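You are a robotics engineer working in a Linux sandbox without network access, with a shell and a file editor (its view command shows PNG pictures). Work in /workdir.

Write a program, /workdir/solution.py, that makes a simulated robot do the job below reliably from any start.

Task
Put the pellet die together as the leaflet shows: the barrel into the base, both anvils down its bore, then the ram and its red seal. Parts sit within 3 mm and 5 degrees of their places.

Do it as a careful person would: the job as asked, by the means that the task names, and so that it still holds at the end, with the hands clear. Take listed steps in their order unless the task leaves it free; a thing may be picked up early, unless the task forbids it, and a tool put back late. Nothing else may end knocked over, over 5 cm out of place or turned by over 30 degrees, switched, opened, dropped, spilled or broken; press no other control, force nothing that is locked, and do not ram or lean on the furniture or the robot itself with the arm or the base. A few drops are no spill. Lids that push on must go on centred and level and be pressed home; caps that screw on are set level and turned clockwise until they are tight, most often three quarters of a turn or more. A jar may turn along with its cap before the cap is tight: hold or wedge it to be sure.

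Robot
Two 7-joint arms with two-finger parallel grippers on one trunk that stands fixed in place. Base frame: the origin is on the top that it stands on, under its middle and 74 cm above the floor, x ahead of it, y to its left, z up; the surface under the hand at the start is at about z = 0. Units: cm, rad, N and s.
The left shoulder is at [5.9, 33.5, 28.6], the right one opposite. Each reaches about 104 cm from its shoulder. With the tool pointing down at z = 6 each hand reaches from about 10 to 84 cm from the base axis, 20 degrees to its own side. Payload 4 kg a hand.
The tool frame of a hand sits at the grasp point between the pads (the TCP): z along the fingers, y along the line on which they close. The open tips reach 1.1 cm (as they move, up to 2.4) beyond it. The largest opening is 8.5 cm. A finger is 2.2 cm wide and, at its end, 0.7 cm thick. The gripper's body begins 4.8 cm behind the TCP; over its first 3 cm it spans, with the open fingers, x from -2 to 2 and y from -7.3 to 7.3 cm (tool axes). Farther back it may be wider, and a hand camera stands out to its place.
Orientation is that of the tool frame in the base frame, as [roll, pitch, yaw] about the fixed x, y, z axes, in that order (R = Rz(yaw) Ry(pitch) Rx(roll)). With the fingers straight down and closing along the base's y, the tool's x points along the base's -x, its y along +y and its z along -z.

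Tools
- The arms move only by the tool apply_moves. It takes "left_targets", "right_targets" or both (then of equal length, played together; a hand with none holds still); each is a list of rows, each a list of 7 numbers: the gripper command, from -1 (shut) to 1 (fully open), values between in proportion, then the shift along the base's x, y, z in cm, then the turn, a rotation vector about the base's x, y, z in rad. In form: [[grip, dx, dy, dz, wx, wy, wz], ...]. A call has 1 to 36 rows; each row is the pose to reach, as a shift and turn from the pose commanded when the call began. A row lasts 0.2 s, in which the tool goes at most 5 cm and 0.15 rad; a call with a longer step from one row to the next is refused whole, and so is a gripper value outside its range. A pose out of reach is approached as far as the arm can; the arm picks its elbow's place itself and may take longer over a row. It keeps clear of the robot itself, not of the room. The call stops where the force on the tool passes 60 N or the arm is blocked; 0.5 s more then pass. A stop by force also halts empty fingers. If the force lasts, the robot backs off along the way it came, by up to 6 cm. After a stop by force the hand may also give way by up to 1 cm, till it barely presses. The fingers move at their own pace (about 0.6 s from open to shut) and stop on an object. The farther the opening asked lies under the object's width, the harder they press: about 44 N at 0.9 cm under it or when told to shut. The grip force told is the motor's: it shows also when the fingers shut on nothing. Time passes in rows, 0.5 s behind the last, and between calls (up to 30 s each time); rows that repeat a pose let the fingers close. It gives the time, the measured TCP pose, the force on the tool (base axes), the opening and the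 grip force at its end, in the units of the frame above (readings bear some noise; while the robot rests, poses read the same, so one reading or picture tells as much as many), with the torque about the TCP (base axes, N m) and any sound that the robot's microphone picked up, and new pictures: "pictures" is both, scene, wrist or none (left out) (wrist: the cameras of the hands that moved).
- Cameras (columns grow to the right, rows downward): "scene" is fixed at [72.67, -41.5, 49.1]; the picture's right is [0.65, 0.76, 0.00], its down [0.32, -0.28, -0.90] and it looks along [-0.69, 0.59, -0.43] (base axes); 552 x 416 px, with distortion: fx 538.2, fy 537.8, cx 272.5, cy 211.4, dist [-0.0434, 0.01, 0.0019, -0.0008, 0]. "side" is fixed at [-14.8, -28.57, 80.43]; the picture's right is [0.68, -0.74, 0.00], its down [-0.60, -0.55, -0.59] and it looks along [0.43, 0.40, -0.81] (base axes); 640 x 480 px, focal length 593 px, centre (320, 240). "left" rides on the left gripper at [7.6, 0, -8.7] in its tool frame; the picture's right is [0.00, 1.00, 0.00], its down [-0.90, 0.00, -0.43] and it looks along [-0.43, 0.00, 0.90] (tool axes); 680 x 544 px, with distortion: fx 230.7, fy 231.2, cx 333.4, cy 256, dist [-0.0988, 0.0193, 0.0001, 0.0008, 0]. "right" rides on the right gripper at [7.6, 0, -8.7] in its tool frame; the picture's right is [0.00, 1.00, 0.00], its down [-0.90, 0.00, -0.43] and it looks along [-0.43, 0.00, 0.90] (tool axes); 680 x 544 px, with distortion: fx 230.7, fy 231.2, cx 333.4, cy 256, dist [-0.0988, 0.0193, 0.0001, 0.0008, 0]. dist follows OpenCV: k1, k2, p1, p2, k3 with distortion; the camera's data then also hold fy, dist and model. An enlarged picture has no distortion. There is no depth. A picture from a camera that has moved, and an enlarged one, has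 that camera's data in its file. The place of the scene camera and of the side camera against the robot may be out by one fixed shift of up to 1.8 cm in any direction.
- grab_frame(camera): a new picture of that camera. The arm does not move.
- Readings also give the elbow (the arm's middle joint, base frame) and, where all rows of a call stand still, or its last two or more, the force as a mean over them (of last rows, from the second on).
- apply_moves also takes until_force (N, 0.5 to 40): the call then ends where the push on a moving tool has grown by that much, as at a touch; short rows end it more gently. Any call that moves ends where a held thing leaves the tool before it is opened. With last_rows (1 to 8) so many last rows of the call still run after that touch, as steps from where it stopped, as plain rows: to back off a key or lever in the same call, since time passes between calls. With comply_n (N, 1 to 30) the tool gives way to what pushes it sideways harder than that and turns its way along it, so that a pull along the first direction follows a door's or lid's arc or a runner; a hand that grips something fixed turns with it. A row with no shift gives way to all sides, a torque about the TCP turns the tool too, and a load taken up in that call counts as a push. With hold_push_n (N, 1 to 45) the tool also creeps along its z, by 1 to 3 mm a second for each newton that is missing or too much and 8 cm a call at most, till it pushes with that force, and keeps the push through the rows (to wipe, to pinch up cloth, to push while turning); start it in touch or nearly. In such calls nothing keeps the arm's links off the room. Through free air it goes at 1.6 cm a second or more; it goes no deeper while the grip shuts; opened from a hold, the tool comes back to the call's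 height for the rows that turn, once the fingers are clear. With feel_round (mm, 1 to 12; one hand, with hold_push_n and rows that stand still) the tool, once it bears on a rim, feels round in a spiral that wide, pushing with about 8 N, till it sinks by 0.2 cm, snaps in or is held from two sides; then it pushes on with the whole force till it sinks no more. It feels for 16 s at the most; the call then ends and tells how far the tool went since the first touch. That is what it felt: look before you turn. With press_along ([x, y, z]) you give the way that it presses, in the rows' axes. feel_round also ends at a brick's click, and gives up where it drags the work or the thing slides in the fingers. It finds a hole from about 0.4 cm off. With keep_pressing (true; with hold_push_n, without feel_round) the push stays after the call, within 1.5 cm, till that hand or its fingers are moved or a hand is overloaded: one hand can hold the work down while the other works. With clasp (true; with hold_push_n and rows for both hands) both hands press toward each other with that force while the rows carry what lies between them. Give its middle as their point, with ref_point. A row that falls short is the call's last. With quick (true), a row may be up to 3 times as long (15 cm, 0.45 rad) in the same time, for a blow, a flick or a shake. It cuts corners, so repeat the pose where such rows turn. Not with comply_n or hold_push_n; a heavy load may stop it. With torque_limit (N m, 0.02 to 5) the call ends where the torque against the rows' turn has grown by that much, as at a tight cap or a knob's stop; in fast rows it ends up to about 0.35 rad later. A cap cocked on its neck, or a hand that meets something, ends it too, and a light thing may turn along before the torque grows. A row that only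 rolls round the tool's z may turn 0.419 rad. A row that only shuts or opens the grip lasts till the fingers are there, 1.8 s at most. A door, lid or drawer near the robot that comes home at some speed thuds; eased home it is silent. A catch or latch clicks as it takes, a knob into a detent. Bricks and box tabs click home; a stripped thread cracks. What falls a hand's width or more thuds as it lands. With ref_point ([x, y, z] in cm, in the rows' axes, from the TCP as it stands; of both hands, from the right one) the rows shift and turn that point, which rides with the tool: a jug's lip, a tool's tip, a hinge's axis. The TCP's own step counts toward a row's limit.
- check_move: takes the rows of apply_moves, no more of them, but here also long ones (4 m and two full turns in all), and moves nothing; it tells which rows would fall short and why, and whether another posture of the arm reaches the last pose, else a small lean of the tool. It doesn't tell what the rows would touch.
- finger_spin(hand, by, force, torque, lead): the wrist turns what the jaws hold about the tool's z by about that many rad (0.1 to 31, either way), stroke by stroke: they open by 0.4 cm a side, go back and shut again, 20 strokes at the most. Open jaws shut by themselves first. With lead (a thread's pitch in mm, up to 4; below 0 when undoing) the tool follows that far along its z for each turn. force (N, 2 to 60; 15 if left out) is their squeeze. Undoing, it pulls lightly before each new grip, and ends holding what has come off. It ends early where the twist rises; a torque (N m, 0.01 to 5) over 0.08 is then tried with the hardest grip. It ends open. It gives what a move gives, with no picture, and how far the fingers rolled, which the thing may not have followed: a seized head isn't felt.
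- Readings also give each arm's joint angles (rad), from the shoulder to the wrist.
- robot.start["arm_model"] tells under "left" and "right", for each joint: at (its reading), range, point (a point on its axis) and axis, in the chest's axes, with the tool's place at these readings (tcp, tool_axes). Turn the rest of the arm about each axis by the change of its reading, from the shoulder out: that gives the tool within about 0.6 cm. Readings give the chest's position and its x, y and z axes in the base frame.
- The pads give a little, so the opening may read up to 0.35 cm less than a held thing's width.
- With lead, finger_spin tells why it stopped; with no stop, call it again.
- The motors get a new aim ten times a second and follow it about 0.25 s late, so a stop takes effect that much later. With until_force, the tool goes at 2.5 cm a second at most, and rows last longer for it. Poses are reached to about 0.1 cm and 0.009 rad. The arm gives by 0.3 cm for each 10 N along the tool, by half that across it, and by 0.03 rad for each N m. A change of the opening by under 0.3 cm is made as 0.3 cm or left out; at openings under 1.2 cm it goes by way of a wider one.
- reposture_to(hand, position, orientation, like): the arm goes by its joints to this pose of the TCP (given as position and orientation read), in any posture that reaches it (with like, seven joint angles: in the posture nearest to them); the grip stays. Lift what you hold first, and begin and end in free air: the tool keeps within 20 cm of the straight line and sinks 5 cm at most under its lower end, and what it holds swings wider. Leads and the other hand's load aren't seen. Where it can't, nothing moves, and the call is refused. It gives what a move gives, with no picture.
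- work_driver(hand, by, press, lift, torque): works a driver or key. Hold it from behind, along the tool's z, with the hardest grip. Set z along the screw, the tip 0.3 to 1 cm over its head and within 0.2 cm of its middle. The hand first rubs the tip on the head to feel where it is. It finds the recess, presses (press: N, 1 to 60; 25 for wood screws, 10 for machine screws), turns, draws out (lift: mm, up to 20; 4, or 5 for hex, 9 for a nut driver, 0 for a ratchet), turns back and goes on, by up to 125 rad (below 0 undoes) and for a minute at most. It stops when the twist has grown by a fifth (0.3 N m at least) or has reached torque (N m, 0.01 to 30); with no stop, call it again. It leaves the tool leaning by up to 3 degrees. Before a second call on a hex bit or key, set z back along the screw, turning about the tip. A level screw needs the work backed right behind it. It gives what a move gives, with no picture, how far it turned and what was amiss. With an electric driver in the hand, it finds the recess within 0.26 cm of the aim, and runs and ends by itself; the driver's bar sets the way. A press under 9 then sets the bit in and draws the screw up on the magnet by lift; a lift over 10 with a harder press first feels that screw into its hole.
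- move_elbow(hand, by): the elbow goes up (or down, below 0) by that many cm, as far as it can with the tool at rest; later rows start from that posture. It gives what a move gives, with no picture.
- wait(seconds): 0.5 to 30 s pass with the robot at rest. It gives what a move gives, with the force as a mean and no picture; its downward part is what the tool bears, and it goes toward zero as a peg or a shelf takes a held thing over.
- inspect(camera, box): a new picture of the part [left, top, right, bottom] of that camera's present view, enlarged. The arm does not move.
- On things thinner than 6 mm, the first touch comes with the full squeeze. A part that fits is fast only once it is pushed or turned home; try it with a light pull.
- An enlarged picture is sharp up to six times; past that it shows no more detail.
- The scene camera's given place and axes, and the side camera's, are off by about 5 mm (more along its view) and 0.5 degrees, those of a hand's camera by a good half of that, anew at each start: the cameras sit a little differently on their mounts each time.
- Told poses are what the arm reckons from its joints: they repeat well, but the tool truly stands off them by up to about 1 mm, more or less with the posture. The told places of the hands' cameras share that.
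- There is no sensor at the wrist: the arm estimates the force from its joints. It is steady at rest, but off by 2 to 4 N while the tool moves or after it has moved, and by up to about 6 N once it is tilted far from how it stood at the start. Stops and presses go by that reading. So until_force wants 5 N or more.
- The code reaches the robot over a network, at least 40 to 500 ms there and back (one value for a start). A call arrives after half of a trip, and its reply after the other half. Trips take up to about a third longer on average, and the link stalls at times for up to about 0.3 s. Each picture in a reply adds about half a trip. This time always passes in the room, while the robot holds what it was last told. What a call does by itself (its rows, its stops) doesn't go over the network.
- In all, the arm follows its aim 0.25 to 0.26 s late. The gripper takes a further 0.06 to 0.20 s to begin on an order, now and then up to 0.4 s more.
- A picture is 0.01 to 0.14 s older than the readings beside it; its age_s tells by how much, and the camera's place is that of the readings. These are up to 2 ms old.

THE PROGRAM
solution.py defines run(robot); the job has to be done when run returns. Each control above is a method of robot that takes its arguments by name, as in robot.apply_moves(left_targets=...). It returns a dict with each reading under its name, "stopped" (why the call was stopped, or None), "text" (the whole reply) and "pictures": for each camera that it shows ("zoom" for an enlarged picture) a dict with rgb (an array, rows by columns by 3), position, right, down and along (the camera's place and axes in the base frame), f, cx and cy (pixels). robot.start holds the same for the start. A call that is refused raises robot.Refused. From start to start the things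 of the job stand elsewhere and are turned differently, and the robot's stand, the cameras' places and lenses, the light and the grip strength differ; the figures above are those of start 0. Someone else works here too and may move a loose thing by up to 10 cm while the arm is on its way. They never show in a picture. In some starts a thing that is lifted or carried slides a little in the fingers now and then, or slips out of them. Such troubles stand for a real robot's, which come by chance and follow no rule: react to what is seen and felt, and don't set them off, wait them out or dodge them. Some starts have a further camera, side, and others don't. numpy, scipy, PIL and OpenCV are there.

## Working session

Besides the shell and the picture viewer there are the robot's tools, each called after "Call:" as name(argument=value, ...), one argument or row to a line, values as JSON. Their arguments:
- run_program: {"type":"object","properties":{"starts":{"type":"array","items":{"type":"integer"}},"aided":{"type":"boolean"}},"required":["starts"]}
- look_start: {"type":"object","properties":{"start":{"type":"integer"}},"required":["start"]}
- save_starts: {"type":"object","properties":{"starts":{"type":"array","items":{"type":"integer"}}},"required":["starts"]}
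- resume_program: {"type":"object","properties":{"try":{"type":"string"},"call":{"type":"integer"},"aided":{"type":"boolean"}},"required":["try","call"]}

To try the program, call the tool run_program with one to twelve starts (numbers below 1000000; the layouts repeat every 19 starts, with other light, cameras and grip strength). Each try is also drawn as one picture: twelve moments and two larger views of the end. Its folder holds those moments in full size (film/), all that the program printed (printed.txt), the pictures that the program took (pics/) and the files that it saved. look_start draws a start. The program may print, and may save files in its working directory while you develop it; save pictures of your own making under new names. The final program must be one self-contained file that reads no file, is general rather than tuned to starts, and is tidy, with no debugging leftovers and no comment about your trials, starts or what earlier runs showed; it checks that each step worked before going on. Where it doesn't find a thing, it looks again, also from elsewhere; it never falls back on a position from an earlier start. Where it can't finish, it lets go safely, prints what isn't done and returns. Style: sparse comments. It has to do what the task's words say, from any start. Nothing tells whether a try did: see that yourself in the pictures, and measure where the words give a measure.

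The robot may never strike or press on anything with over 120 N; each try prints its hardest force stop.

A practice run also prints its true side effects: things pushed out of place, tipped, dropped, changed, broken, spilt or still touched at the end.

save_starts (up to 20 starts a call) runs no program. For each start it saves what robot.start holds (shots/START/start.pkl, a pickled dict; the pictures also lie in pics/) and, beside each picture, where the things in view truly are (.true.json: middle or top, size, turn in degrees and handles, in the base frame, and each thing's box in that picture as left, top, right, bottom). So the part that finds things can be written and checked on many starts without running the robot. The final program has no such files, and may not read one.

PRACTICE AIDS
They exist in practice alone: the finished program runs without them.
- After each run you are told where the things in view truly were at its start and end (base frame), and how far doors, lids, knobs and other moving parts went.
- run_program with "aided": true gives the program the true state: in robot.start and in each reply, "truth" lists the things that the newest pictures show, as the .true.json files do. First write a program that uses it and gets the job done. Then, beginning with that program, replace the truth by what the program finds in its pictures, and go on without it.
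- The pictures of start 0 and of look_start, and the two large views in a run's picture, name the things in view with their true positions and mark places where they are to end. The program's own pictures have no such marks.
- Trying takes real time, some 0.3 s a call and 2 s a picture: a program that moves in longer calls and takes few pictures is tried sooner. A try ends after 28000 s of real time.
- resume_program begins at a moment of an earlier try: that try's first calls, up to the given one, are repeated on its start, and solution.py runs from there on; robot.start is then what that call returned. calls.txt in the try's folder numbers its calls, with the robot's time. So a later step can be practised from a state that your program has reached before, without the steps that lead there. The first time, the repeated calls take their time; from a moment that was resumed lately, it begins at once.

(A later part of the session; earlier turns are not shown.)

```bash
cd /workdir && cat p3_arms.py
```

```text
# ---------------------------------------------------------------- arms

FULL_WIDTH, WRIST, UPPER_ARM, FOREARM = 8.5, 30.95, 42.08, 31.43
ELBOW_UP = [0, 0.4, 0, 1.5, 0, 1.3, 0]
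DOWN = pose(turn=np.pi * X)
PALM = box((-2.2, 2.2), (-4.5, 4.5), (-9.8, -4.8))
TABLE = box((-200, 200), (-200, 200), (-50, -0.02))
POST = [rod((0, 0, 0), (0, 0, 9), 5.1), box((-11.2, 8.0), (-2.8, 2.8), (8.7, 11.3)),
        rod((0, 0, 11), (-13, 0, 60), 2.6)]


class Setback(Exception):
    """A step went wrong in a way that another attempt may mend."""


@lru_cache(maxsize=64)
def finger_solids(width):
    tip, solids = tip_reach(width), []
    for side in (1, -1):
        face, back = side * width / 2, side * (width / 2 + PAD_THICKNESS)
        solids.append(box((-PAD_HALF, PAD_HALF), (face, back), (tip - PAD_LENGTH, tip)))
        solids.append(Solid(grid((-0.8, 0.8), (back, back + side * 0.5), (tip - 0.9,))
                            + grid((-0.8, 0.8), (back, back + side * 1.0), (tip - 3.6,))))
        solids.append(Solid(grid((-1.9, 1.9), (back, back + side * 1.0), (tip - 3.6,))
                            + grid((-2, 2), (face + side * 3.3,), (tip - 4.7,))
                            + grid((-2, 2), (side * 1.0, side * 6.9), (-7.5,))))
    return solids


@lru_cache(maxsize=64)
def hand_cloud(width):
    """Points on the outside of the hand, in the tool's frame."""
    body = [box((-2.2, 2.2), (-7.1, 7.1), (-9.8, -6.2)), box((-7, 10.2), (-2.1, 2.1), (-11.9, -7.7)),
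            box((3.5, 8.2), (-5, 5), (-16.4, -13.1)), rod((0, 0, -8), (0, 0, -22), 4.4, 10),
            rod((0, 0, -22), (0, 0, -WRIST - 4.5), 5.5, 8)]
    fingers = [s.wires(spacing) for s, spacing in zip(finger_solids(width), (0.8, 0.8, 1.2) * 2)]
    return np.vstack(fingers + [s.wires(3.5) for s in body])


def tool_pose(position, yaw, swing=(0, 0, 0)):
    """A tool that points down, turned by `yaw` and then swung about its own axes."""
    return pose(position, yaw * UP) @ DOWN @ pose(turn=swing)


def yaw_and_swing(tool):
    swing = turn_between(np.eye(4), along((0, 0, 0), -tool[:3, 2]))
    level = pose(turn=-swing) @ tool
    return bearing(level[:3, 0]), swing @ level[:3, :3]


def wrist_of(tool):
    return tool[:3, 3] - WRIST * tool[:3, 2]


def backed(tool, by):
    return shifted(tool, -by * tool[:3, 2])


def densified(path, step, turn):
    poses = []
    for a, b in zip(path, path[1:]):
        shift, swing = b[:3, 3] - a[:3, 3], turn_between(a, b)
        n = int(max(1, np.ceil(np.linalg.norm(shift) / step), np.ceil(np.linalg.norm(swing) / turn)))
        for k in np.arange(1, n + 1) / n:
            m = pose(turn=k * swing) @ a
            m[:3, 3] = a[:3, 3] + k * shift
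            poses.append(m)
    return poses


class Hand:
    """One arm with its gripper and camera."""

    def __init__(self, robot, side):
        self.robot, self.side = robot, side
        self.reading, self.lens = robot.start, robot.start["pictures"][side]
        self.aim = self.measured()
        self.width = FULL_WIDTH
        self.mount = self.told_mount = np.linalg.inv(self.aim) @ View(self.lens).frame
        self.mount_score = 0.0
        foot, joint = np.array(robot.start["arm_model"][side]["point"][:2]) + robot.start["chest position"]
        self.shoulder = np.array([foot[0], foot[1], joint[2]])
        outward = 0.6 * np.sign(self.shoulder[1])
        self.rest = tool_pose(self.shoulder + 33 * heading(outward) + 9 * UP, outward)
        self.load = self.held = self.hold = None
        self.trail = []

    def __getitem__(self, name):
        return np.array(self.reading[f"{self.side}_{name}"], float)

    def measured(self):
        return pose(self["position"], Rotation.from_euler("xyz", self["orientation"]).as_rotvec())

    @property
    def opening(self):
        return round(float(self["opening"]), 1)

    # ---- pictures

    def expected_view(self):
        return View(self.lens, self.aim @ self.mount)

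    def view_of(self, picture):
        """The camera's told place is steadier than the told TCP, so the aim is taken from it."""
        self.aim = View(picture).frame @ np.linalg.inv(self.told_mount)
        return View(picture, self.aim @ self.mount)

    def look(self):
        return self.view_of(self.robot.grab_frame(camera=self.side)["pictures"][self.side])

    def enlarge(self, pixel, half_height):
        size = self.expected_view().size
        half = np.clip(half_height, size[1] / 12, size[1] / 2 - 2) * size / size[1]
        middle = np.clip(pixel, half + 1, size - half - 1)
        reply = self.robot.inspect(camera=self.side, box=np.rint([*middle - half, *middle + half]).astype(int).tolist())
        return self.view_of(reply["pictures"]["zoom"])

    def zoom(self, point, radius):
        wide = self.expected_view()
        pixel = wide.project(point)
        if not wide.inside(pixel):
            return self.look()
        return self.enlarge(pixel, np.abs(wide.project(point + radius * wide.frame[:3, 1]) - pixel).max())

    def calibrate(self):
        """Find where the camera truly sits from how it sees the pads."""
        self.grip(3.0)
        view = View(self.zoom(apply(self.aim, 0.6 * UP), 2.3).picture, self.told_mount)
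        options = dict(sigma=[0.5] * 3 + [0.004] * 3, prior=np.eye(4))
        for counts in ((1, 1, 1), (5, 5, 2)):
            offsets = np.multiply(grid(*(range(-n, n + 1) for n in counts)), (0.22, 0.22, 0.5))
            guesses = [pose(self.told_mount[:3, :3] @ offset) for offset in offsets]
            rough, score = best_fit(view, Pads(self["opening"]), guesses, window=18, **options)
            if score > 0.65:
                break
        at, score = max((fit(view, Pads(self["opening"] + d), rough, window=6, **options) for d in (-0.01, 0.01, 0.03)),
                        key=lambda r: r[1])
        if score > max(self.mount_score, 0.45):
            self.mount, self.mount_score = np.linalg.inv(at) @ self.told_mount, score
        print(f"  calibrate {self.side} {score:.2f}", (self.mount - self.told_mount)[:3, 3].round(2))  #DBG

    # ---- shape

    def fingers(self):
        return [s.placed(self.aim) for s in finger_solids(self.opening)]

    def screens(self):
        """What rides on the hand and hides things from its camera."""
        load = [self.load.part.solid.placed(self.aim @ self.held)] if self.load else []
        return self.fingers() + [PALM.placed(self.aim)] + load

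    def cloud(self):
        points = hand_cloud(self.opening)
        return np.vstack([points, apply(self.held, self.load.part.solid.wires(1.0))]) if self.load else points

    def column(self):
        foot = self.shoulder * [1, 1, 0]
        return [rod(foot, self.shoulder, 4.9), rod(self.shoulder - 5.5 * UP, self.shoulder + 5.5 * UP, 7.0)]

    def links(self):
        elbow, wrist, tips = self["elbow"], wrist_of(self.aim), apply(self.aim, 3 * UP)
        return [rod(self.shoulder, elbow, 5.5, 8), rod(elbow, wrist, 5.5, 8), rod(wrist, tips, 9, 8)]

    # ---- reach

    def twist(self, tool):
        return wrap(yaw_and_swing(tool)[0] - bearing(wrist_of(tool) - self.shoulder))

    def strain(self, tool):
        """How near the arm, with its elbow up, comes to its limits; infinite beyond them."""
        span = wrist_of(tool) - self.shoulder
        length = np.linalg.norm(span)
        if not 24.9 < length < 72.3:
            return np.inf
        out = span / length
        lift = unit(UP - out * out[2])
        ahead = (UPPER_ARM ** 2 - FOREARM ** 2 + length ** 2) / (2 * length)
        forearm = unit(span - ahead * out - np.sqrt(UPPER_ARM ** 2 - ahead ** 2) * lift)
        bend, twist = np.arccos(np.clip(forearm @ tool[:3, 2], -1, 1)), abs(self.twist(tool))
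        if bend > 1.95 or twist > 2.8:
            return np.inf
        excess = (29 - length) / 3, (length - 66) / 4, (bend - 1.6) / 0.3, (0.35 - bend) / 0.25, (twist - 2.1) / 0.5
        return float(np.sum(np.maximum(excess, 0) ** 2))

    def crossing(self, a, b, curved):
        """A path on which the wrist's last joint stays clear of its stop."""
        (yaw, swing_a), (_, swing_b) = yaw_and_swing(a), yaw_and_swing(b)
        span_a, span_b = wrist_of(a) - self.shoulder, wrist_of(b) - self.shoulder
        sweep = wrap(bearing(span_b) - bearing(span_a))
        turn = sweep + self.twist(b) - self.twist(a)
        count = int(2 + gap(a, b) / 3 + abs(turn) / 0.25 + np.linalg.norm(swing_b - swing_a) / 0.12)
        path = []
        for t in np.arange(1, count + 1) / count:
            m = tool_pose((1 - t) * a[:3, 3] + t * b[:3, 3], yaw + t * turn, (1 - t) * swing_a + t * swing_b)
            if curved:
                radius = (1 - t) * np.hypot(*span_a[:2]) + t * np.hypot(*span_b[:2])
                wrist = self.shoulder + radius * heading(bearing(span_a) + t * sweep)
                m = shifted(m, (wrist - wrist_of(m)) * [1, 1, 0])
            path.append(m)
        return path

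    def route(self, goal, solids, lowest=0.0):
        """Legs that lead up, across and down without touching the solids, or None."""
        start, cloud = self.aim, self.cloud()

        def room(tool):
            return clearances(apply(tool, cloud), solids, 2.0).min()

        ends = [(end, room(end)) for end in (start, goal)]
        level = max(start[2, 3], goal[2, 3], lowest)
        best = None, -np.inf
        for rise, out, back, curved in sorted(grid((0, 4, 9, 16, 26), (0, 5, 11), (0, 5, 11), (False, True)), key=sum):
            a, b = backed(start, out), backed(goal, back)
            height = max(level + rise, a[2, 3], b[2, 3])
            if rise and height > 48:
                continue
            top_a, top_b = (shifted(m, (height - m[2, 3]) * UP) for m in (a, b))
            legs = [densified([start, a, top_a], 2, 1), self.crossing(top_a, top_b, curved),
                    densified([top_b, b, goal], 2, 1)]
            slack = 0.0
            for tool in itertools.chain(*legs):
                free = room(tool)
                need = min([1.5] + [0.8 * r + 0.12 * gap(tool, end) for end, r in ends])
                slack = min(slack, free - need + 0.05)
                stuck = gap(tool, start) > 3 and self.strain(tool) == np.inf
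                if stuck or slack <= best[1] or free < min([0.4] + [r - 0.1 for _, r in ends]):
                    break
            else:
                best = legs, slack
                if slack >= 0:
                    break
        return best[0]

    # ---- moves

    def rows(self, poses):
        rows, last = [], np.zeros(3)
        for m in poses:
            turn = turn_between(self.aim, m)
            last = min((turn + k * 2 * np.pi * unit(turn) for k in (-1, 0, 1)), key=lambda t: np.linalg.norm(t - last))
            rows.append([2 * self.width / FULL_WIDTH - 1, *(m[:3, 3] - self.aim[:3, 3]).tolist(), *last.tolist()])
        return {f"{self.side}_targets": rows}

    def reaches(self, *paths):
        share = 34 // len(paths)
        poses = [path[i] for path in paths for i in np.unique(np.linspace(len(path) - 1, 0, share).round().astype(int))]
        try:
            text = self.robot.check_move(**self.rows(poses))["text"]
        except self.robot.Refused as refusal:
            print("  check refused", refusal)  #DBG
            return False
        if "every row is in reach" not in text: print("  check:", text[:300])  #DBG
        return "every row is in reach" in text

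    def play(self, path, step, **options):
        """Run through the poses; returns why the arm stopped on the way, or None."""
        poses = densified([self.aim] + list(path), step, 0.11)
        while poses:
            count = min(36, next((i for i, m in enumerate(poses) if swing_between(self.aim, m) > 1.6), 36))
            batch, poses = poses[:count], poses[count:]
            self.reading = self.robot.apply_moves(**self.rows(batch), **options)
            self.aim = batch[-1]
            if self.reading["stopped"]:
                self.aim = self.measured()
                return self.reading["stopped"]
        return None

    def move(self, *path, step=4.5, **options):
        """Go through free air."""
        step = min(step, 3.0) if self.load else step
        stop = self.play(path, step, **options)
        if stop and "left the tool" in stop and not self.load:
            passed = int(np.argmin([gap(self.aim, m) for m in path]))
            stop = self.play(path[passed:], step, **options)
        reached = self.measured()
        if stop or gap(reached, self.aim) > 0.6 or swing_between(reached, self.aim) > 0.05:
            self.aim = reached
            raise Setback(f"the {self.side} arm stopped short: {stop or 'out of reach'}")

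    def unwind(self):
        """Turn the last joint away from its stop, and bring a shoulder that leans backward round to the front."""
        sense = np.sign(self.robot.start["arm_model"][self.side]["axis"][-1][2])
        turn = -0.5 * sense * self["joint angles"][-1]
        self.move(pose(self.aim[:3, 3], turn * UP) @ shifted(self.aim, -self.aim[:3, 3]))
        if self["joint angles"][1] < 0:
            self.move(shifted(self.aim, 6 * UP))
            with suppress(self.robot.Refused):
                self.swing_to(self.aim)
            print("  unflipped", self["joint angles"], self["position"], self["elbow"])  #DBG

    def swing_to(self, tool):
        """Go by the joints into the posture with the elbow up."""
        angles = Rotation.from_matrix(tool[:3, :3]).as_euler("xyz")
        self.reading = self.robot.reposture_to(hand=self.side, position=tool[:3, 3].tolist(),
                                               orientation=angles.tolist(), like=ELBOW_UP)
        self.aim, self.trail = self.measured(), []

    def follow(self, legs):
        self.trail = legs[0][-1:]
        for i, leg in enumerate(legs):
            if gap(self.aim, leg[-1]) > 0.3 or swing_between(self.aim, leg[-1]) > 0.01:
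                self.move(*leg)
            self.trail += leg * (i > 0)

    def retrace(self, solids):
        """Go back along the last way as far as that is still free; tells whether the hand moved."""
        trail, self.trail = self.trail[::-1], []
        trail = list(itertools.dropwhile(lambda m: m[2, 3] < self.aim[2, 3] - 0.5, trail))
        path = list(itertools.takewhile(lambda m: clearances(apply(m, self.cloud()), solids, 1).min() > 0.05,
                                        densified([self.aim] + trail, 1.5, 0.1)))
        if path:
            print("  retrace", len(path))  #DBG
            self.move(*path)
        return bool(path)

    def reposture(self, solids):
        """Rise clear of the table and go to the rest by the joints."""
        rise = densified([self.aim, shifted(self.aim, max(0, self.rest[2, 3] - self.aim[2, 3]) * UP)], 2, 1)
        self.play(itertools.takewhile(lambda m: clearances(apply(m, self.cloud()), solids, 1).min() > 0.05, rise), 3)
        if self.measured()[2, 3] < 22:
            raise Setback(f"the {self.side} arm finds no way out")
        print("  reposture")  #DBG
        self.swing_to(self.rest)

    def grip(self, width):
        if width != self.width:
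            self.width = width
            self.reading = self.robot.apply_moves(**self.rows([self.aim] * 2))
```

```bash
cd /workdir && cat p4_job.py
```

```text
# ---------------------------------------------------------------- the bench

SEEN = 0.33
RECESS, BARREL_TOP = 1.6, 5.6
LODGED = BARREL_TOP - 0.45
SPOTS = np.array(grid(np.arange(-14, 82, 2.0), np.arange(-70, 71, 2.0), (0.6,)))
# The angles at which a part may be propped on the holder's rim: standing, and lying.
LEANS = {BASE: (), BARREL: (0.28,), ANVIL: (), RAM: (), SEAL: (0.4, 0.62)}
SLOPES = {BASE: (), BARREL: (0.22, 0.34, 0.46), ANVIL: (), RAM: (0.15, 0.2, 0.25), SEAL: ()}


@dataclass(eq=False)
class Thing:
    """A part on the bench; `seat` is the height of its middle in the finished die."""
    part: Part
    seat: float
    at: np.ndarray = None
    last: np.ndarray = None
    entered: bool = False
    seated: bool = False
    fell: bool = False
    attempts: int = 0
    decoys: list = field(default_factory=list)

    def lose(self, near=None):
        self.last = near if near is not None else self.last if self.at is None else self.at[:3, 3]
        self.at, self.entered = None, False

    def reject(self):
        """A place that has misled twice is passed over in later searches."""
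        self.decoys.append(self.at[:3, 3])
        self.lose()


def resting_poses(part, fallen):
    if fallen:
        return [pose((part.radius + 0.4) * UP, np.pi / 2 * hinge) for hinge in circle(32)[:16]]
    upright = pose((0, 0, part.height / 2 + {BASE: 0, RAM: HOLDER.top}.get(part, 0.4)))
    leaning = [pose(part.middle_height(lean) * UP, lean * hinge) for lean, hinge in grid(LEANS[part], circle(12))]
    return [upright] + leaning


class Bench:
    """What is known of the things on the table, and the ways of finding it out."""

    def __init__(self, robot):
        self.robot = robot
        self.hands = [Hand(robot, side) for side in ("left", "right")]
        self.base = Thing(BASE, 1.2, seated=True)
        self.pieces = [Thing(BARREL, 3.6), Thing(ANVIL, 2.1), Thing(ANVIL, 3.1), Thing(RAM, 6.5), Thing(SEAL, 6.1)]
        self.holder = self.leaflet = self.nipple = None
        self.holder_rank = self.leaflet_rank = 0.0

    # ---- model

    def other(self, hand):
        return self.hands[hand is self.hands[0]]

    def loose(self):
        return [t for t in self.pieces if not t.seated and t not in [h.load for h in self.hands]]

    def layers(self, extra=()):
        return [(t.part, t.seat - self.base.seat) for t in [self.base, *self.pieces]
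                if (t.seated or t in extra) and t.part is not ANVIL]

    def die_pose(self, height):
        return pose((*self.base.at[:2, 3], self.base.at[2, 3] - self.base.seat + height))

    def standing(self, but=()):
        """The solids of the parts, the robot's own fixed parts and the leaflet."""
        solids = [t.part.solid.placed(t.at) for t in self.loose() if t.at is not None and t not in but]
        if self.base.at is not None and self.base not in but:
            solids += [part.solid.placed(shifted(self.base.at, z * UP)) for part, z in self.layers()]
        if self.leaflet is not None:
            solids.append(LEAFLET.placed(self.leaflet))
        return solids + POST + [s for hand in self.hands for s in hand.column()]

    def screens(self, hand, *but):
        holder = list(HOLDER.solids(self.holder)) if self.holder is not None and HOLDER not in but else []
        return self.standing(but) + holder + hand.screens()

    def obstacles(self, hand, *but):
        return self.fixtures(*but) + self.other(hand).links()

    def fixtures(self, *but):
        """All that stays in a hand's way when the other arm has made room."""
        solids = [TABLE] + self.standing(but)
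        if self.holder is not None:
            solids += HOLDER.solids(self.holder)
        if self.base.at is not None and self.base not in but:
            low, middle, high = (self.die_pose(z)[:3, 3] for z in (0, 1.2, 1.8))
            if self.nipple is None:
                solids.append(rod(low, high, 5.7))
            else:
                solids.append(rod(middle, middle + 5.8 * self.nipple, 0.75, 8))
        return solids

    def from_die(self, points):
        return np.inf if self.base.at is None else np.linalg.norm((points - self.base.at[:3, 3])[..., :2], axis=-1)

    def ledges(self):
        """The heights and radii of the places on the die where a part may come to rest."""
        if not self.pieces[0].seated:
            return [(BASE.height, BASE.radius), (RECESS, BARREL.radius)]
        return [(BASE.height, BASE.radius), (BARREL_TOP, BARREL.radius), (LODGED, 0.5)]

    def floors(self, point):
        """The heights on which a part at `point` may rest."""
        outside, _ = HOLDER.rim(self.holder, point)
        ledges = [height for height, radius in self.ledges() if self.from_die(point) < radius + 1]
        return [0.0] * int(outside > -2.5) + [HOLDER.top] * int(outside < 1.5) + ledges

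    def can_rest(self, part, at, floor):
        outside, _ = HOLDER.rim(self.holder, at[:3, 3])
        off_axis, lean = self.from_die(at[:3, 3]), tilt(at)
        if floor > HOLDER.top:
            return off_axis < dict(self.ledges())[floor] and (floor in (RECESS, LODGED) or not 0.08 < lean < 1.3)
        if floor == HOLDER.top:
            return outside < 0.5 and not 0.08 < lean < 1.3
        if 0.08 < lean < 1:
            return abs(outside) < part.radius + 0.6
        over = HOLDER.headroom(self.holder, apply(at, part.flank))
        if 1 <= lean < 1.47 and abs(over) < 0.35:
            return True
        half_width = part.radius if lean < 1 else min(part.radius, part.height / 2)
        return not 1 <= lean < 1.3 and min(outside, off_axis - BASE.radius) > half_width - 0.3 and over > -0.35

    # ---- measuring

    def shape(self, thing, lying=False):
        """The base is measured together with all that is seated in it."""
        if thing is self.base:
            return Stack(self.layers())
        return Polished(thing.part) if lying and thing.part is not SEAL else thing.part

    def stances(self, view, part, rough):
        """The ways in which a part that is roughly so placed may rest: (axis, floor, play of the axis)."""
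        middle, floors = rough[:3, 3], self.floors(rough[:3, 3])
        outside, away = HOLDER.rim(self.holder, middle)
        stances = [(upward(rough), floor, 0.05) for floor in floors if tilt(rough) > 0.08]
        if tilt(rough) < 0.8:
            stances += [(UP, floor, 0.002) for floor in floors]
        if tilt(rough) < 0.8 and abs(outside) < part.radius + 0.6:
            stances += [(np.cos(lean) * UP + np.sin(lean) * away, 0.0, 0.08) for lean in LEANS[part]]
        if part is ANVIL or (part is not SEAL and tilt(rough) > 0.8):
            way, sight = view.streak_way(middle, 0.6 * part.radius), unit(view.eye - middle)
            stances += [(way, floor, 0.03) for floor in floors]
            stances += [(unit(sight + k * way), LODGED, 0.1) for k in (-2.4, -1, 1, 2.4) if LODGED in floors]
            inward = -np.sign(way @ away) * way
            stances += [(unit(inward + np.tan(s) * UP), 0.0, 0.03) for s in SLOPES[part] if abs(outside) < part.extent]
        return stances

    def doubt(self, view, part, at):
        """What speaks against a fit: only the seal is red, no part is brass, and a hole looks like an end face."""
        face = at[:3, 3] + part.height / 2 * at[2, 2] * at[:3, 2]
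        ring = face + 0.575 * (part.radius + 0.65) * circle(12) @ at[:3, :3].T
        red = np.median(view.sample(view.redness, ring)) > 0.12
        brass = part is ANVIL and np.median(view.sample(view.warmth, at[:3, 3] + 0.3 * circle(12))) > 0.3
        if brass or red != (part is SEAL):
            return 1.0
        holes = [apply(self.holder, HOLDER.socket + HOLDER.socket_top * UP)]
        if self.pieces[0].seated and self.base.at is not None:
            holes.append(self.die_pose(BARREL_TOP)[:3, 3])
        on_hole = any(np.linalg.norm(view.on_plane(view.project(face), hole[2]) - hole) < 0.45 for hole in holes)
        return (on_hole and part.radius < 1) * (0.42 if tilt(at) < 0.5 else 0.08)

    def evidence(self, view, part, at, screens):
        """How well the picture bears the pose out. The flanks of lying steel mirror the table and hardly show."""
        lying = tilt(at) > 0.7 and part is not SEAL
        score = agreement(view, part, at, screens, lacking=0.3 if lying or part is RAM else 0.1)
        if lying:
            sideways = 1 - (unit(view.eye - at[:3, 3]) @ at[:3, 2]) ** 2
            score += 0.5 * sideways * (min(sheen(view, part, at), 0.65) - score)
        return score - self.doubt(view, part, at)

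    def settle(self, view, part, guess, screens, fell=True):
        """Fit a loose part near `guess`, resting on what lies under it, and on its side mainly if it fell."""
        window = max(3, 0.2 * view.scale(guess[:3, 3]))
        rough, _ = best_fit(view, part, nudged(guess, 0.15), [0.6, 0.6, 0.3] + [0.08] * 3, window, screens=screens)
        options = []
        for axis, floor, play in self.stances(view, part, rough):
            anchor = part.height / 2 * (min(axis[2], upward(rough)[2]) > 0.7)
            start = along((0, 0, 0), axis)
            height = floor + part.middle_height(tilt(start)) + anchor * axis[2]
            start[:3, 3] = view.on_plane(view.project(rough[:3, 3] + anchor * upward(rough)), height)[0] - anchor * axis
            for near in [start] if anchor else nudged(start, 0.2):
                at, _ = fit(view, part, near, [0.5, 0.5, 0.05, play, play, play], 0.6 * window + 1.5, screens)
                score = self.evidence(view, part, at, screens) - 0.15 * (not fell and tilt(at) > 0.8)
                upright = score > SEEN and tilt(at) < 0.02
                options.append((score + 0.06 * upright + 0.25 * self.can_rest(part, at, floor), score, at))
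        _, score, at = max(options, key=lambda o: o[0])
        return at, score

    def gauge(self, hand, thing, view, guess):
        """The thing's pose near `guess`, and how well it matches."""
        screens = self.screens(hand, thing)
        if thing is not self.base:
            return self.settle(view, thing.part, guess, screens, thing.fell)
        return best_fit(view, self.shape(thing), nudged(pose((*guess[:2, 3], thing.seat)), 0.15),
                        [1, 1, 0.08, 0.002, 0.002, 0.002], max(3, 0.3 * view.scale(guess[:3, 3])), screens=screens)

    def examine(self, hand, thing, guess=None):
        """Measure the thing in an enlarged picture; tells whether it is there."""
        guess = thing.at if guess is None else guess
        middle = guess[:3, 3] + (thing is self.base) * 0.6 * self.layers()[-1][1] * UP
        view = hand.zoom(middle, thing.part.extent + 0.8)
        fits = [self.gauge(hand, thing, view, guess)]
        if fits[0][1] < 0.45:
            def near(points):
                return np.linalg.norm(points - guess[:3, 3], axis=1) < 2

            lying, hinge = tilt(guess) > 1, unit(np.cross(UP, guess[:3, 2]))
            rests = [shifted(guess, -guess[:3, 3] * [1, 1, 0])] + resting_poses(thing.part, lying)
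            rests += [pose(thing.part.middle_height(np.pi / 2 - s) * UP, (np.pi / 2 - s) * side * hinge)
                      for s, side in grid(SLOPES[thing.part] * int(lying), (1, -1))]
            guesses = search(view, self.shape(thing, lying), rests, near, thing.part, 4)
            fits += [self.gauge(hand, thing, view, g) for g in guesses]
        at, score = max(fits, key=lambda f: f[1])
        DEV.note(hand, view, thing, at, score, "examine", self.shape(thing), self.screens(hand, thing))  #DBG
        if score <= SEEN or not self.vacant(thing, at):
            return False
        if thing is self.base and ((nipple := find_nipple(view, at)) is not None or thing.at is None):
            self.nipple = nipple
        thing.at = at
        return True

    def vacant(self, thing, at):
        """Whether no other known thing takes up that place."""
        others = self.standing([thing] + self.pieces * (thing is self.base))
        return clearances(at[None, :3, 3], others, 1).min() > 0.1

    def glance(self, hand):
        """Take a wide picture and bring the holder and the leaflet up to date."""
        view = hand.look()
        self.read_furniture(view, self.screens(hand, HOLDER), 2)
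        return view

    def read_furniture(self, view, screens, trust):
        at, score = find_leaflet(view)
        if score > 3.3 - 0.3 * trust and score + trust > self.leaflet_rank:
            self.leaflet, self.leaflet_rank = at, score + trust
        at, score = find_holder(view, screens)
        if score and self.holder_rank > 2 and swing_between(at, self.holder) > np.pi / 2:
            at = at if share_in_view(view, HOLDER, at, screens) > 0.8 else at @ pose(turn=np.pi * UP)
        if self.holder is not None and share_in_view(view, HOLDER, self.holder, screens) > 0.45:
            kept, kept_score = fit_holder(view, self.holder, screens)
            if kept_score + 0.05 * (self.holder_rank > 2) > score:
                at, score = kept, kept_score
        if score > SEEN and (trust or score > self.holder_rank):
            self.holder, self.holder_rank = at, score + trust
        DEV.furniture(self, score)  #DBG

    # ---- searching

    def odds(self, things):
        """For each of the table's spots, how likely it is that one of the missing things lies there."""
        def around(centre, spread):
            return np.exp(-np.linalg.norm((SPOTS - centre)[:, :2], axis=1) / spread) / spread ** 2

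        odds = 0.0
        for thing in things:
            if thing.last is None:
                odds += around(self.holder[:3, 3], 14 if thing is self.base else 6)
            else:
                odds += around(thing.last, 5) + 0.1 * around(thing.last, 15) + 0.1 * around(self.holder[:3, 3], 7)
        return odds * np.all([solid.distance(SPOTS) > 0 for solid in self.standing()], 0)

    def tiles(self, hand, odds):
        """Enlarged pictures of the likeliest spots in view, whose odds then fall."""
        wide = hand.expected_view()
        pixels, ranges = wide.project(SPOTS), np.linalg.norm(SPOTS - wide.eye, axis=1)
        shown = wide.inside(pixels) & (ranges < 60) & ~hidden_by(self.screens(hand, HOLDER), wide.eye, SPOTS - 0.4 * UP)
        least = 0.02 * odds.sum()
        for _ in range(8):
            best = np.argsort(-odds * shown)[:150]
            halves = wide.size[1] * np.clip([wide.scale(p) / 42 for p in SPOTS[best]], 1 / 12, 1 / 3)
            apart = np.max(np.abs(pixels[best, None] - pixels) * wide.size[1] / wide.size, 2)
            covers = (apart < 0.88 * halves[:, None]) & shown
            i = np.argmax(covers @ odds)
            if covers[i] @ odds <= least:
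                return
            odds[covers[i]] *= 0.08
            yield hand.enlarge(pixels[best[i]], halves[i])

    def comb(self, hand, view, thing, fallen):
        """Search one picture for the thing."""
        part, screens = thing.part, self.screens(hand, thing, HOLDER, *self.pieces * (thing is self.base))
        if part is not RAM:
            screens.append(HOLDER.solids(self.holder)[1])

        def wanted(points):
            large = part.radius * view.f[0] > 9 * np.linalg.norm(points - view.eye, axis=1)
            misled = sum((np.linalg.norm(points - decoy, axis=1) < 1.2 for decoy in thing.decoys), 0)
            lettered = fallen & HOLDER.on_label(self.holder, points)
            return large & (misled < 2) & ~lettered & ~hidden_by(screens, view.eye, points + 0.3 * UP)

        if part is SEAL and view.redness.max() < 0.15:
            return False
        shape, rests = self.shape(thing, fallen), resting_poses(part, fallen)
        guesses = search(view, shape, rests, wanted, part, 6)
        for height, radius in self.ledges()[:2] if thing.fell else ():
            raised = [shifted(rest, (height - 0.4) * UP) for rest in rests]
            guesses += search(view, shape, raised, lambda p: wanted(p) & (self.from_die(p) < radius), part, 2)
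        fits = [self.gauge(hand, thing, view, guess) for guess in guesses]
        tried = []
        for at, score in sorted(fits, key=lambda f: -f[1]):
            shown = share_in_view(view, self.shape(thing), at, screens) > 0.55 and self.vacant(thing, at)
            if score > SEEN - 0.03 and shown and len(tried) < 2 and all(gap(at, t) > 1 for t in tried):
                print(f"    comb {part.name} {at[:3, 3].round(1)} {score:.2f} fallen {fallen}")  #DBG
                if self.examine(hand, thing, at):
                    return True
                tried.append(at)
        return False

    def scan(self, hand, things, odds):
        """Search from where the hand is for the things whose places aren't known: standing, then lying."""
        views = itertools.chain([self.glance(hand)], self.tiles(hand, odds))
        shots = itertools.tee((view.picture, view.frame) for view in views)
        socket = pose(apply(self.holder, HOLDER.socket + (HOLDER.top + RAM.height / 2) * UP))
        for thing in things:
            if thing.part is RAM and thing.at is None and flat_gap(socket, hand.aim) < 25:
                self.examine(hand, thing, socket)
        for lying in (False, True):
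            for view in itertools.starmap(View, shots[lying]):
                sought = [t for t in things if t.at is None and (t.fell or not lying)]
                for thing in sorted(sought, key=lambda t: -t.part.radius):
                    self.comb(hand, view, thing, lying)
                if all(t.at is not None for t in sought):
                    break

    def review(self, hand, target):
        """Check that what lies round the target is still where it was, and find what isn't."""
        wide = self.glance(hand)
        for thing in [self.base, *self.loose()]:
            if thing.at is None or thing is target:
                continue
            shown = share_in_view(wide, self.shape(thing), thing.at, self.screens(hand, thing))
            if flat_gap(thing.at, hand.aim) > 20 or shown < 0.7:
                continue
            if self.gauge(hand, thing, wide, thing.at)[1] < 0.25 and not self.examine(hand, thing):
                print(f"  review: {thing.part.name} not at its place")  #DBG
                before = thing.at
                thing.lose()
                self.scan(hand, [thing], self.odds([thing]))
                if thing.at is None:
                    thing.at = before
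```

```bash
cd /workdir && sed -n 1,320p p5_work.py
```

```text
# ---------------------------------------------------------------- the job

@dataclass
class Hold:
    """How deep the finger tips go below a part's top, and the openings before and in the grip."""
    depth: float
    open: float
    shut: float


# For each part a hold with room to spare and one for cramped places.
# The seal is only just pinched: squeezed oval, it would cock on the ram.
HOLDS = {BARREL: (Hold(2.0, 5.6, 0), Hold(1.4, 4.7, 0)), ANVIL: (Hold(0.5, 3.0, 0), Hold(0.42, 2.0, 0)),
         RAM: (Hold(1.6, 3.0, 0), Hold(1.3, 2.0, 0)), SEAL: (Hold(0.7, 4.2, 2.44), Hold(0.55, 3.2, 2.44))}
MOUTHS = {BARREL: BASE.height, ANVIL: BARREL_TOP, RAM: BARREL_TOP, SEAL: 9.4}
ROLLS = np.arange(24) * np.pi / 12
SQUASHES = (0, 0.016, 0.032, 0.05, 0.075)
GRIP_LEANS = (0, 0.15, -0.15, 0.3, -0.3, 0.45, -0.45, 0.6)
PRESS_LEANS = (0, 0.06, -0.06, 0.12, -0.12, 0.2, -0.2)
SAFE_HEIGHT = 37.0
ATTEMPTS = 12


class Unfinished(Exception):
    """The job can't be taken further."""


@dataclass
class Site:
    """Where a part is set: the place of its middle, and the height of the face that it enters."""
    middle: np.ndarray
    mouth: float
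    entry: float

    def release(self, part, held):
        """Where the part's middle is when it is home or the finger tips meet the face; None if too high."""
        tips = apply(np.linalg.inv(held), finger_solids(2 * part.radius)[0].corners)[:, 2].min()
        height = max(self.middle[2], self.mouth - tips + 0.04)
        return None if self.mouth - (height - part.height / 2) < self.entry else np.array([*self.middle[:2], height])


def held_pose(part, lean, depth, width, offset):
    """The part's pose in a tool that leans about its closing line.

    The part's axis crosses the pads' ends `depth` below its top, and `offset` from their middle
    toward the corner that leads.
    """
    turn = DOWN @ pose(turn=lean * Y)
    crossing = apply(turn, (offset if lean < 0 else -offset, 0, tip_reach(width)))
    return np.linalg.inv(shifted(turn, (part.height / 2 - depth) * UP - crossing))


def righted(tool, held, middle):
    """The tool pose nearest to `tool` that holds the part upright at `middle`."""
    now = tool @ held
    return pose(middle) @ np.linalg.inv(along(now[:3, 3], now[:3, 2])) @ tool


class Job(Bench):
    """The moves: looking, picking, seating and pressing."""

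    def __init__(self, robot):
        super().__init__(robot)
        self.bore_probed = False

    # ---- getting about

    def effort(self, hand, tools, width, solids):
        """The cost of working in these poses; infinite if out of reach or too tight."""
        cost = max(hand.strain(tool) for tool in tools) + 1.5 * tilt(tools[0]) ** 2
        if cost == np.inf:
            return cost
        room = np.min([clearances(apply(tool, hand_cloud(width)), solids, 1.6) for tool in tools], 0)
        return cost + 0.5 * np.sum(1.6 / room - 1) if room.min() > 0.08 else np.inf

    def way(self, hand, goal, onward=()):
        """Legs to the goal that are clear of the room and that the arm can go through, or None."""
        lowest = 12.0 if flat_gap(hand.aim, goal) > 8 else 0.0
        legs = hand.route(goal, self.obstacles(hand), lowest)
        if not legs: print("  no route")  #DBG
        return legs if legs and hand.reaches(*legs, onward or [goal]) else None

    def park(self, hand):
        while gap(hand.aim, hand.rest) > 3:
            if legs := self.way(hand, hand.rest):
                return hand.follow(legs)
            if not hand.retrace(self.obstacles(hand)):
                return hand.reposture(self.obstacles(hand))

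    def first_open(self, options):
        """The cheapest (cost, hand, poses, ...) option whose poses the arm can go through, and the way there."""
        options = sorted((o for o in options if o[0] < np.inf), key=lambda o: o[0])
        for _ in range(2):
            refused = {option[1]: [] for option in options}
            for option in options:
                _, hand, poses, *_ = option
                alike = (swing_between(p, poses[0]) < 0.3 and abs(tilt(p) - tilt(poses[0])) < 0.1
                         for p in refused[hand])
                if len(refused[hand]) >= 14 or any(alike):
                    continue
                self.park(self.other(hand))
                onward = [m for a, b in zip(poses, poses[1:]) for m in hand.crossing(a, b, gap(a, b) > 10)[::-2][::-1]]
                if legs := self.way(hand, poses[0], onward):
                    return option, legs
                refused[hand].append(poses[0])
            astray = [hand for hand in refused if gap(hand.aim, hand.rest) > 3]
            if not astray:
                break
            for hand in astray:
                if hand.load:
                    hand.retrace(self.obstacles(hand))
                else:
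                    self.park(hand)
        return None, None

    def visit(self, spot, distance, across=(0, 0, 0), odds=None):
        """Bring a hand's camera over the spot, its picture's width along `across` if given."""
        near = np.linalg.norm(SPOTS - spot, axis=1) < 11
        weights = np.ones(near.sum()) if odds is None else odds[near]
        weights = weights / (weights.sum() + 1e-12)
        screens, options = self.standing(), []
        for hand in [h for h in self.hands if h.load] or self.hands:
            solids = self.obstacles(hand)
            for yaw, lean in grid(ROLLS[::2], (0, 0.25, -0.25, 0.5, -0.5)):
                tool = tool_pose((0, 0, 0), yaw, lean * Y)
                tool[:3, 3] = spot - distance * tool[:3, 2] - apply(tool, hand.mount[:3, 3])
                if self.leaflet is None:
                    tool = backed(tool, max(0, SAFE_HEIGHT - 3 - tool[2, 3]) / -tool[2, 2])
                hidden = hidden_by(screens, apply(tool, hand.mount[:3, 3]), SPOTS[near]) @ weights
                cost = self.effort(hand, [tool], FULL_WIDTH, solids) + 3 * lean ** 2 + 8 * hidden
                cost += gap(hand.aim, tool) / 40 + 0.1 * swing_between(hand.aim, tool)
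                cost += max(0, 8 - wrist_of(tool)[0]) / 6 + 2 * (tool[:3, 0] @ across) ** 2
                options.append((cost, hand, [tool]))
        option, legs = self.first_open(options)
        if option is None:
            return None
        option[1].follow(legs)
        return option[1]

    # ---- finding

    def survey(self):
        for name, picture in self.robot.start["pictures"].items():
            self.read_furniture(View(picture), (), 2 * (name in ("left", "right")))
        for hand in self.hands:
            hand.move(shifted(hand.aim, max(0, SAFE_HEIGHT - hand.aim[2, 3]) * UP))
            hand.calibrate()
            hand.unwind()
            self.glance(hand)
        for spot in grid((22, 50), (0, 30, -30), (0,)):
            if self.holder is None and (hand := self.visit(np.array(spot, float), 45)):
                self.glance(hand)
        if self.holder is None:
            raise Unfinished("the parts holder wasn't found")
        if hand := self.visit(self.holder[:3, 3], 38, self.holder[:3, 0]):
            self.scan(hand, [self.base, *self.pieces], self.odds(self.pieces))
        for side in (1, -1):
            spot = apply(self.holder, (-10, 10 * side, 0))
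            if self.leaflet_rank < 4.6 and (hand := self.visit(spot, 42, self.holder[:3, 1])):
                self.glance(hand)
        self.find([self.base])
        self.find(self.pieces, looks=3, needed=False)

    def find(self, things, looks=16, needed=True):
        """Look at one place after another, the likeliest first, for those that aren't known."""
        missing = [t for t in things if t.at is None]
        odds = self.odds(missing) if missing else None
        for i in range(looks):
            if all(t.at is not None for t in missing):
                break
            if i == 3 and missing[0] is not self.base:
                missing[0].fell = True
            if i == looks // 2 and needed:
                missing[0].decoys.clear()
                odds = np.sqrt(odds * self.odds(missing))
            best = np.argsort(-odds)[:300]
            discs = np.linalg.norm(SPOTS[best, None] - SPOTS, axis=2) < 11
            disc = discs[np.argmax(discs @ odds)]
            spot = odds[disc] @ SPOTS[disc] / odds[disc].sum()
            print(f"  look {i} at {spot.round(0)} for {[t.part.name for t in missing if t.at is None]}")  #DBG
            if hand := self.visit(spot, 32, odds=odds):
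                self.scan(hand, missing, odds)
            odds[disc] *= 0.6
        lacking = [t.part.name for t in missing if t.at is None]
        if lacking and needed:
            raise Unfinished(f"the {lacking[0]} wasn't found")
        return not lacking

    def track_die(self, hand):
        if not self.examine(hand, self.base):
            self.base.lose()
            self.scan(hand, [self.base], self.odds([self.base]))
            raise Setback("the die isn't where it was")

    # ---- picking

    def die_site(self, thing):
        mouth = MOUTHS[thing.part]
        if thing.part is SEAL:
            return Site(self.die_pose(mouth + 0.3)[:3, 3], mouth, 0.1)
        floor = mouth - 0.2 if thing.part is ANVIL else thing.seat
        return Site(self.die_pose(floor)[:3, 3], self.die_pose(mouth)[2, 3], 0.28)

    def spare_site(self, thing):
        if thing.part is RAM:
            return Site(apply(self.holder, HOLDER.socket + (HOLDER.top + RAM.height / 2) * UP), HOLDER.socket_top, 0.5)
        return Site(self.free_spot(thing) + thing.part.height / 2 * UP, 0.0, -0.85)

    def free_spot(self, thing):
        """A place on the table with room round it, which both arms reach."""
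        solids = self.standing([thing]) + list(HOLDER.solids(self.holder))
        ends = self.base.at[:3, 3], self.holder[:3, 3]
        offsets = [0 * X, *4 * circle(6), *8 * circle(8)]
        spots = [t * ends[0] + (1 - t) * ends[1] + offset for t, offset in grid((0.35, 0.5, 0.65), offsets)]

        def cost(spot):
            room = clearances(spot * [1, 1, 0] + np.outer((0.5, 10), UP), solids, 7).min()
            return sum(min(h.strain(tool_pose(spot, bearing(spot - h.shoulder))), 2) for h in self.hands) - room

        return min(spots, key=cost) * [1, 1, 0]

    def placings(self, hand, part, held, width, site, solids):
        """(cost, tool pose) for each way of bringing the held part to the site."""
        middle = site.release(part, held)
        if middle is None:
            return []
        hover = self.hover(part, site, middle) * UP
        tools = [pose(middle, roll * UP) @ np.linalg.inv(held) for roll in ROLLS]
        costs = [self.effort(hand, [shifted(t, 0.6 * UP), shifted(t, hover), backed(t, 6)], width, solids)
                 for t in tools]
        return [(cost, tool) for cost, tool in zip(costs, tools) if cost < np.inf]

    @staticmethod
    def hover(part, site, middle):
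        return site.mouth + part.height / 2 + 1.6 - middle[2]

    @staticmethod
    def grips(thing, hold, cramped):
        """(the part's pose, lean, the part's pose in the tool) for each grip that is worth trying."""
        part, width = thing.part, 2 * thing.part.radius
        if tilt(thing.at) < 0.8:
            kinds = [(lean, 0.8 * bool(lean)) for lean in GRIP_LEANS]
            kinds = grid(GRIP_LEANS + (-0.6, 0.75), (0.8, -0.6)) if cramped else kinds
            return [(thing.at, lean, held_pose(part, lean, hold.depth, width, offset)) for lean, offset in kinds]
        leans = (0.55, 0.7, 0.85, 1.0, 1.15, -0.55, -0.7, -0.85, -1.0) if cramped else (0.7, 0.85, -0.7)
        kinds = [(lean, min(0.8, (part.radius - 0.17) / np.cos(lean) - PAD_HALF)) for lean in leans]
        return [(thing.at @ end, lean, held_pose(part, lean, max(hold.depth - 0.15, 0.6), width, offset))
                for end, (lean, offset) in grid((np.eye(4), DOWN), kinds)]

    @staticmethod
    def lifted(thing, tool):
        return shifted(tool, (4.0 if thing.part is RAM else 2.0) * UP)

    def pick_options(self, thing, site, cramped):
        part, hold, solids, options = thing.part, HOLDS[thing.part][cramped], self.fixtures(thing), []
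        for hand in self.hands:
            for at, lean, held in self.grips(thing, hold, cramped):
                picks, top = [], apply(at, part.radius * circle(8) + part.height / 2 * UP)
                for roll in ROLLS if tilt(at) < 0.8 else bearing(at[2, :2]) + np.array([0, np.pi]):
                    tool = at @ pose(turn=roll * UP) @ np.linalg.inv(held)
                    poses = [backed(tool, 5), tool, self.lifted(thing, tool)]
                    if (cost := self.effort(hand, poses, hold.open, solids)) < np.inf:
                        picks.append((cost + 4 * hidden_by(solids, apply(tool, hand.mount[:3, 3]), top).mean(), poses))
                places = self.placings(hand, part, held, hold.open, site, solids) if picks else []
                extra = 5 * lean ** 2 + 0.3 * (lean != 0) + 0.5 * (gap(hand.aim, hand.rest) < 3) + 3 * cramped
                for cost, poses in picks if places else []:
                    total, place = min(((c + 0.1 * abs(hand.twist(p) - hand.twist(poses[1])), p) for c, p in places),
                                       key=lambda p: p[0])
                    total += cost + extra + 0.1 * abs(hand.twist(poses[0]) - hand.twist(hand.aim))
                    options.append((total, hand, poses + [shifted(place, 3 * UP), place], held, hold))
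        return options

    def pick(self, thing):
        """Take the part in a grip that suits the die, or else in one that lets it be set down in a better place."""
        for site in (self.die_site(thing), self.spare_site(thing)):
            options = self.pick_options(thing, site, False)
            option, legs = self.first_open([o for o in options if o[0] < 6])
            if option is None:
                option, legs = self.first_open([o for o in options if o[0] >= 6] + self.pick_options(thing, site, True))
            if option:
                self.seize(thing, option, legs, 2 * thing.part.radius)
                self.check_load(option[1])
                return option[1]
        if tilt(thing.at) > 0.8 and self.draw_out(thing):
            raise Setback("it needs another grip")
        thing.reject()
        raise Setback("no grip reaches it")

    def draw_out(self, thing):
        """Take a lying part by its ends and lay it in the open, turned for a better grip; tells whether a hand can."""
        part, solids, options = thing.part, self.fixtures(thing), []
        hold, middle, yaw = Hold(0, part.height + 1.4, 0), thing.at[:3, 3], bearing(thing.at[:3, 2])
        spot = self.free_spot(thing) + (part.radius + 2) * UP
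        best = min(ROLLS, key=lambda roll: min(self.effort(hand, [tool_pose(spot, roll, lean * Y)], 3.0, solids)
                                               for hand, lean in grid(self.hands, (0.9, -0.9))))
        carry = pose(spot, wrap(2 * (best - yaw)) / 2 * UP) @ pose(-middle)
        for side, lean, offset in grid((1, -1), (0, 0.2, -0.2, 0.6, -0.6), (0, 0.45, -0.45, 0.8, -0.8)):
            tool = tool_pose(middle, yaw + side * np.pi / 2, lean * Y) @ pose((offset, 0, -tip_reach(part.height)))
            lowest = apply(tool, finger_solids(part.height)[0].corners)[:, 2].min()
            depth = (lowest - middle[2] + min(0.8 * part.radius, 1)) / np.cos(lean)
            tool, cover = backed(tool, -depth), min(depth, PAD_HALF - abs(offset), 0.6)
            poses = [backed(tool, 5), tool, self.lifted(thing, tool), carry @ tool]
            options += [(self.effort(hand, poses, hold.open, solids) + 2 * abs(lean) + 8 * (0.6 - cover), hand, poses,
                         np.linalg.inv(tool) @ thing.at, hold) for hand in self.hands if cover > 0.1]
        option, legs = self.first_open(options)
        if option:
            _, hand, poses, *_ = option
            try:
                self.seize(thing, option, legs, part.height)
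                hand.follow(self.way(hand, poses[-1]) or [[hand.aim]])
            finally:
                self.put_down(hand)
        return option is not None

    def seize(self, thing, option, legs, width):
        """Close in on the part by sight, shut the fingers on it and lift it."""
        cost, hand, (_, grasp, *_), held, hold = option
        print(f"  pick {thing.part.name} with {hand.side} cost {cost:.1f} tilt {tilt(grasp):.2f} lean {tilt(held):.2f} open {hold.open} twist {hand.twist(grasp):.1f} at {thing.at[:3, 3].round(1)} t{np.degrees(tilt(thing.at)):.0f}")  #DBG
```

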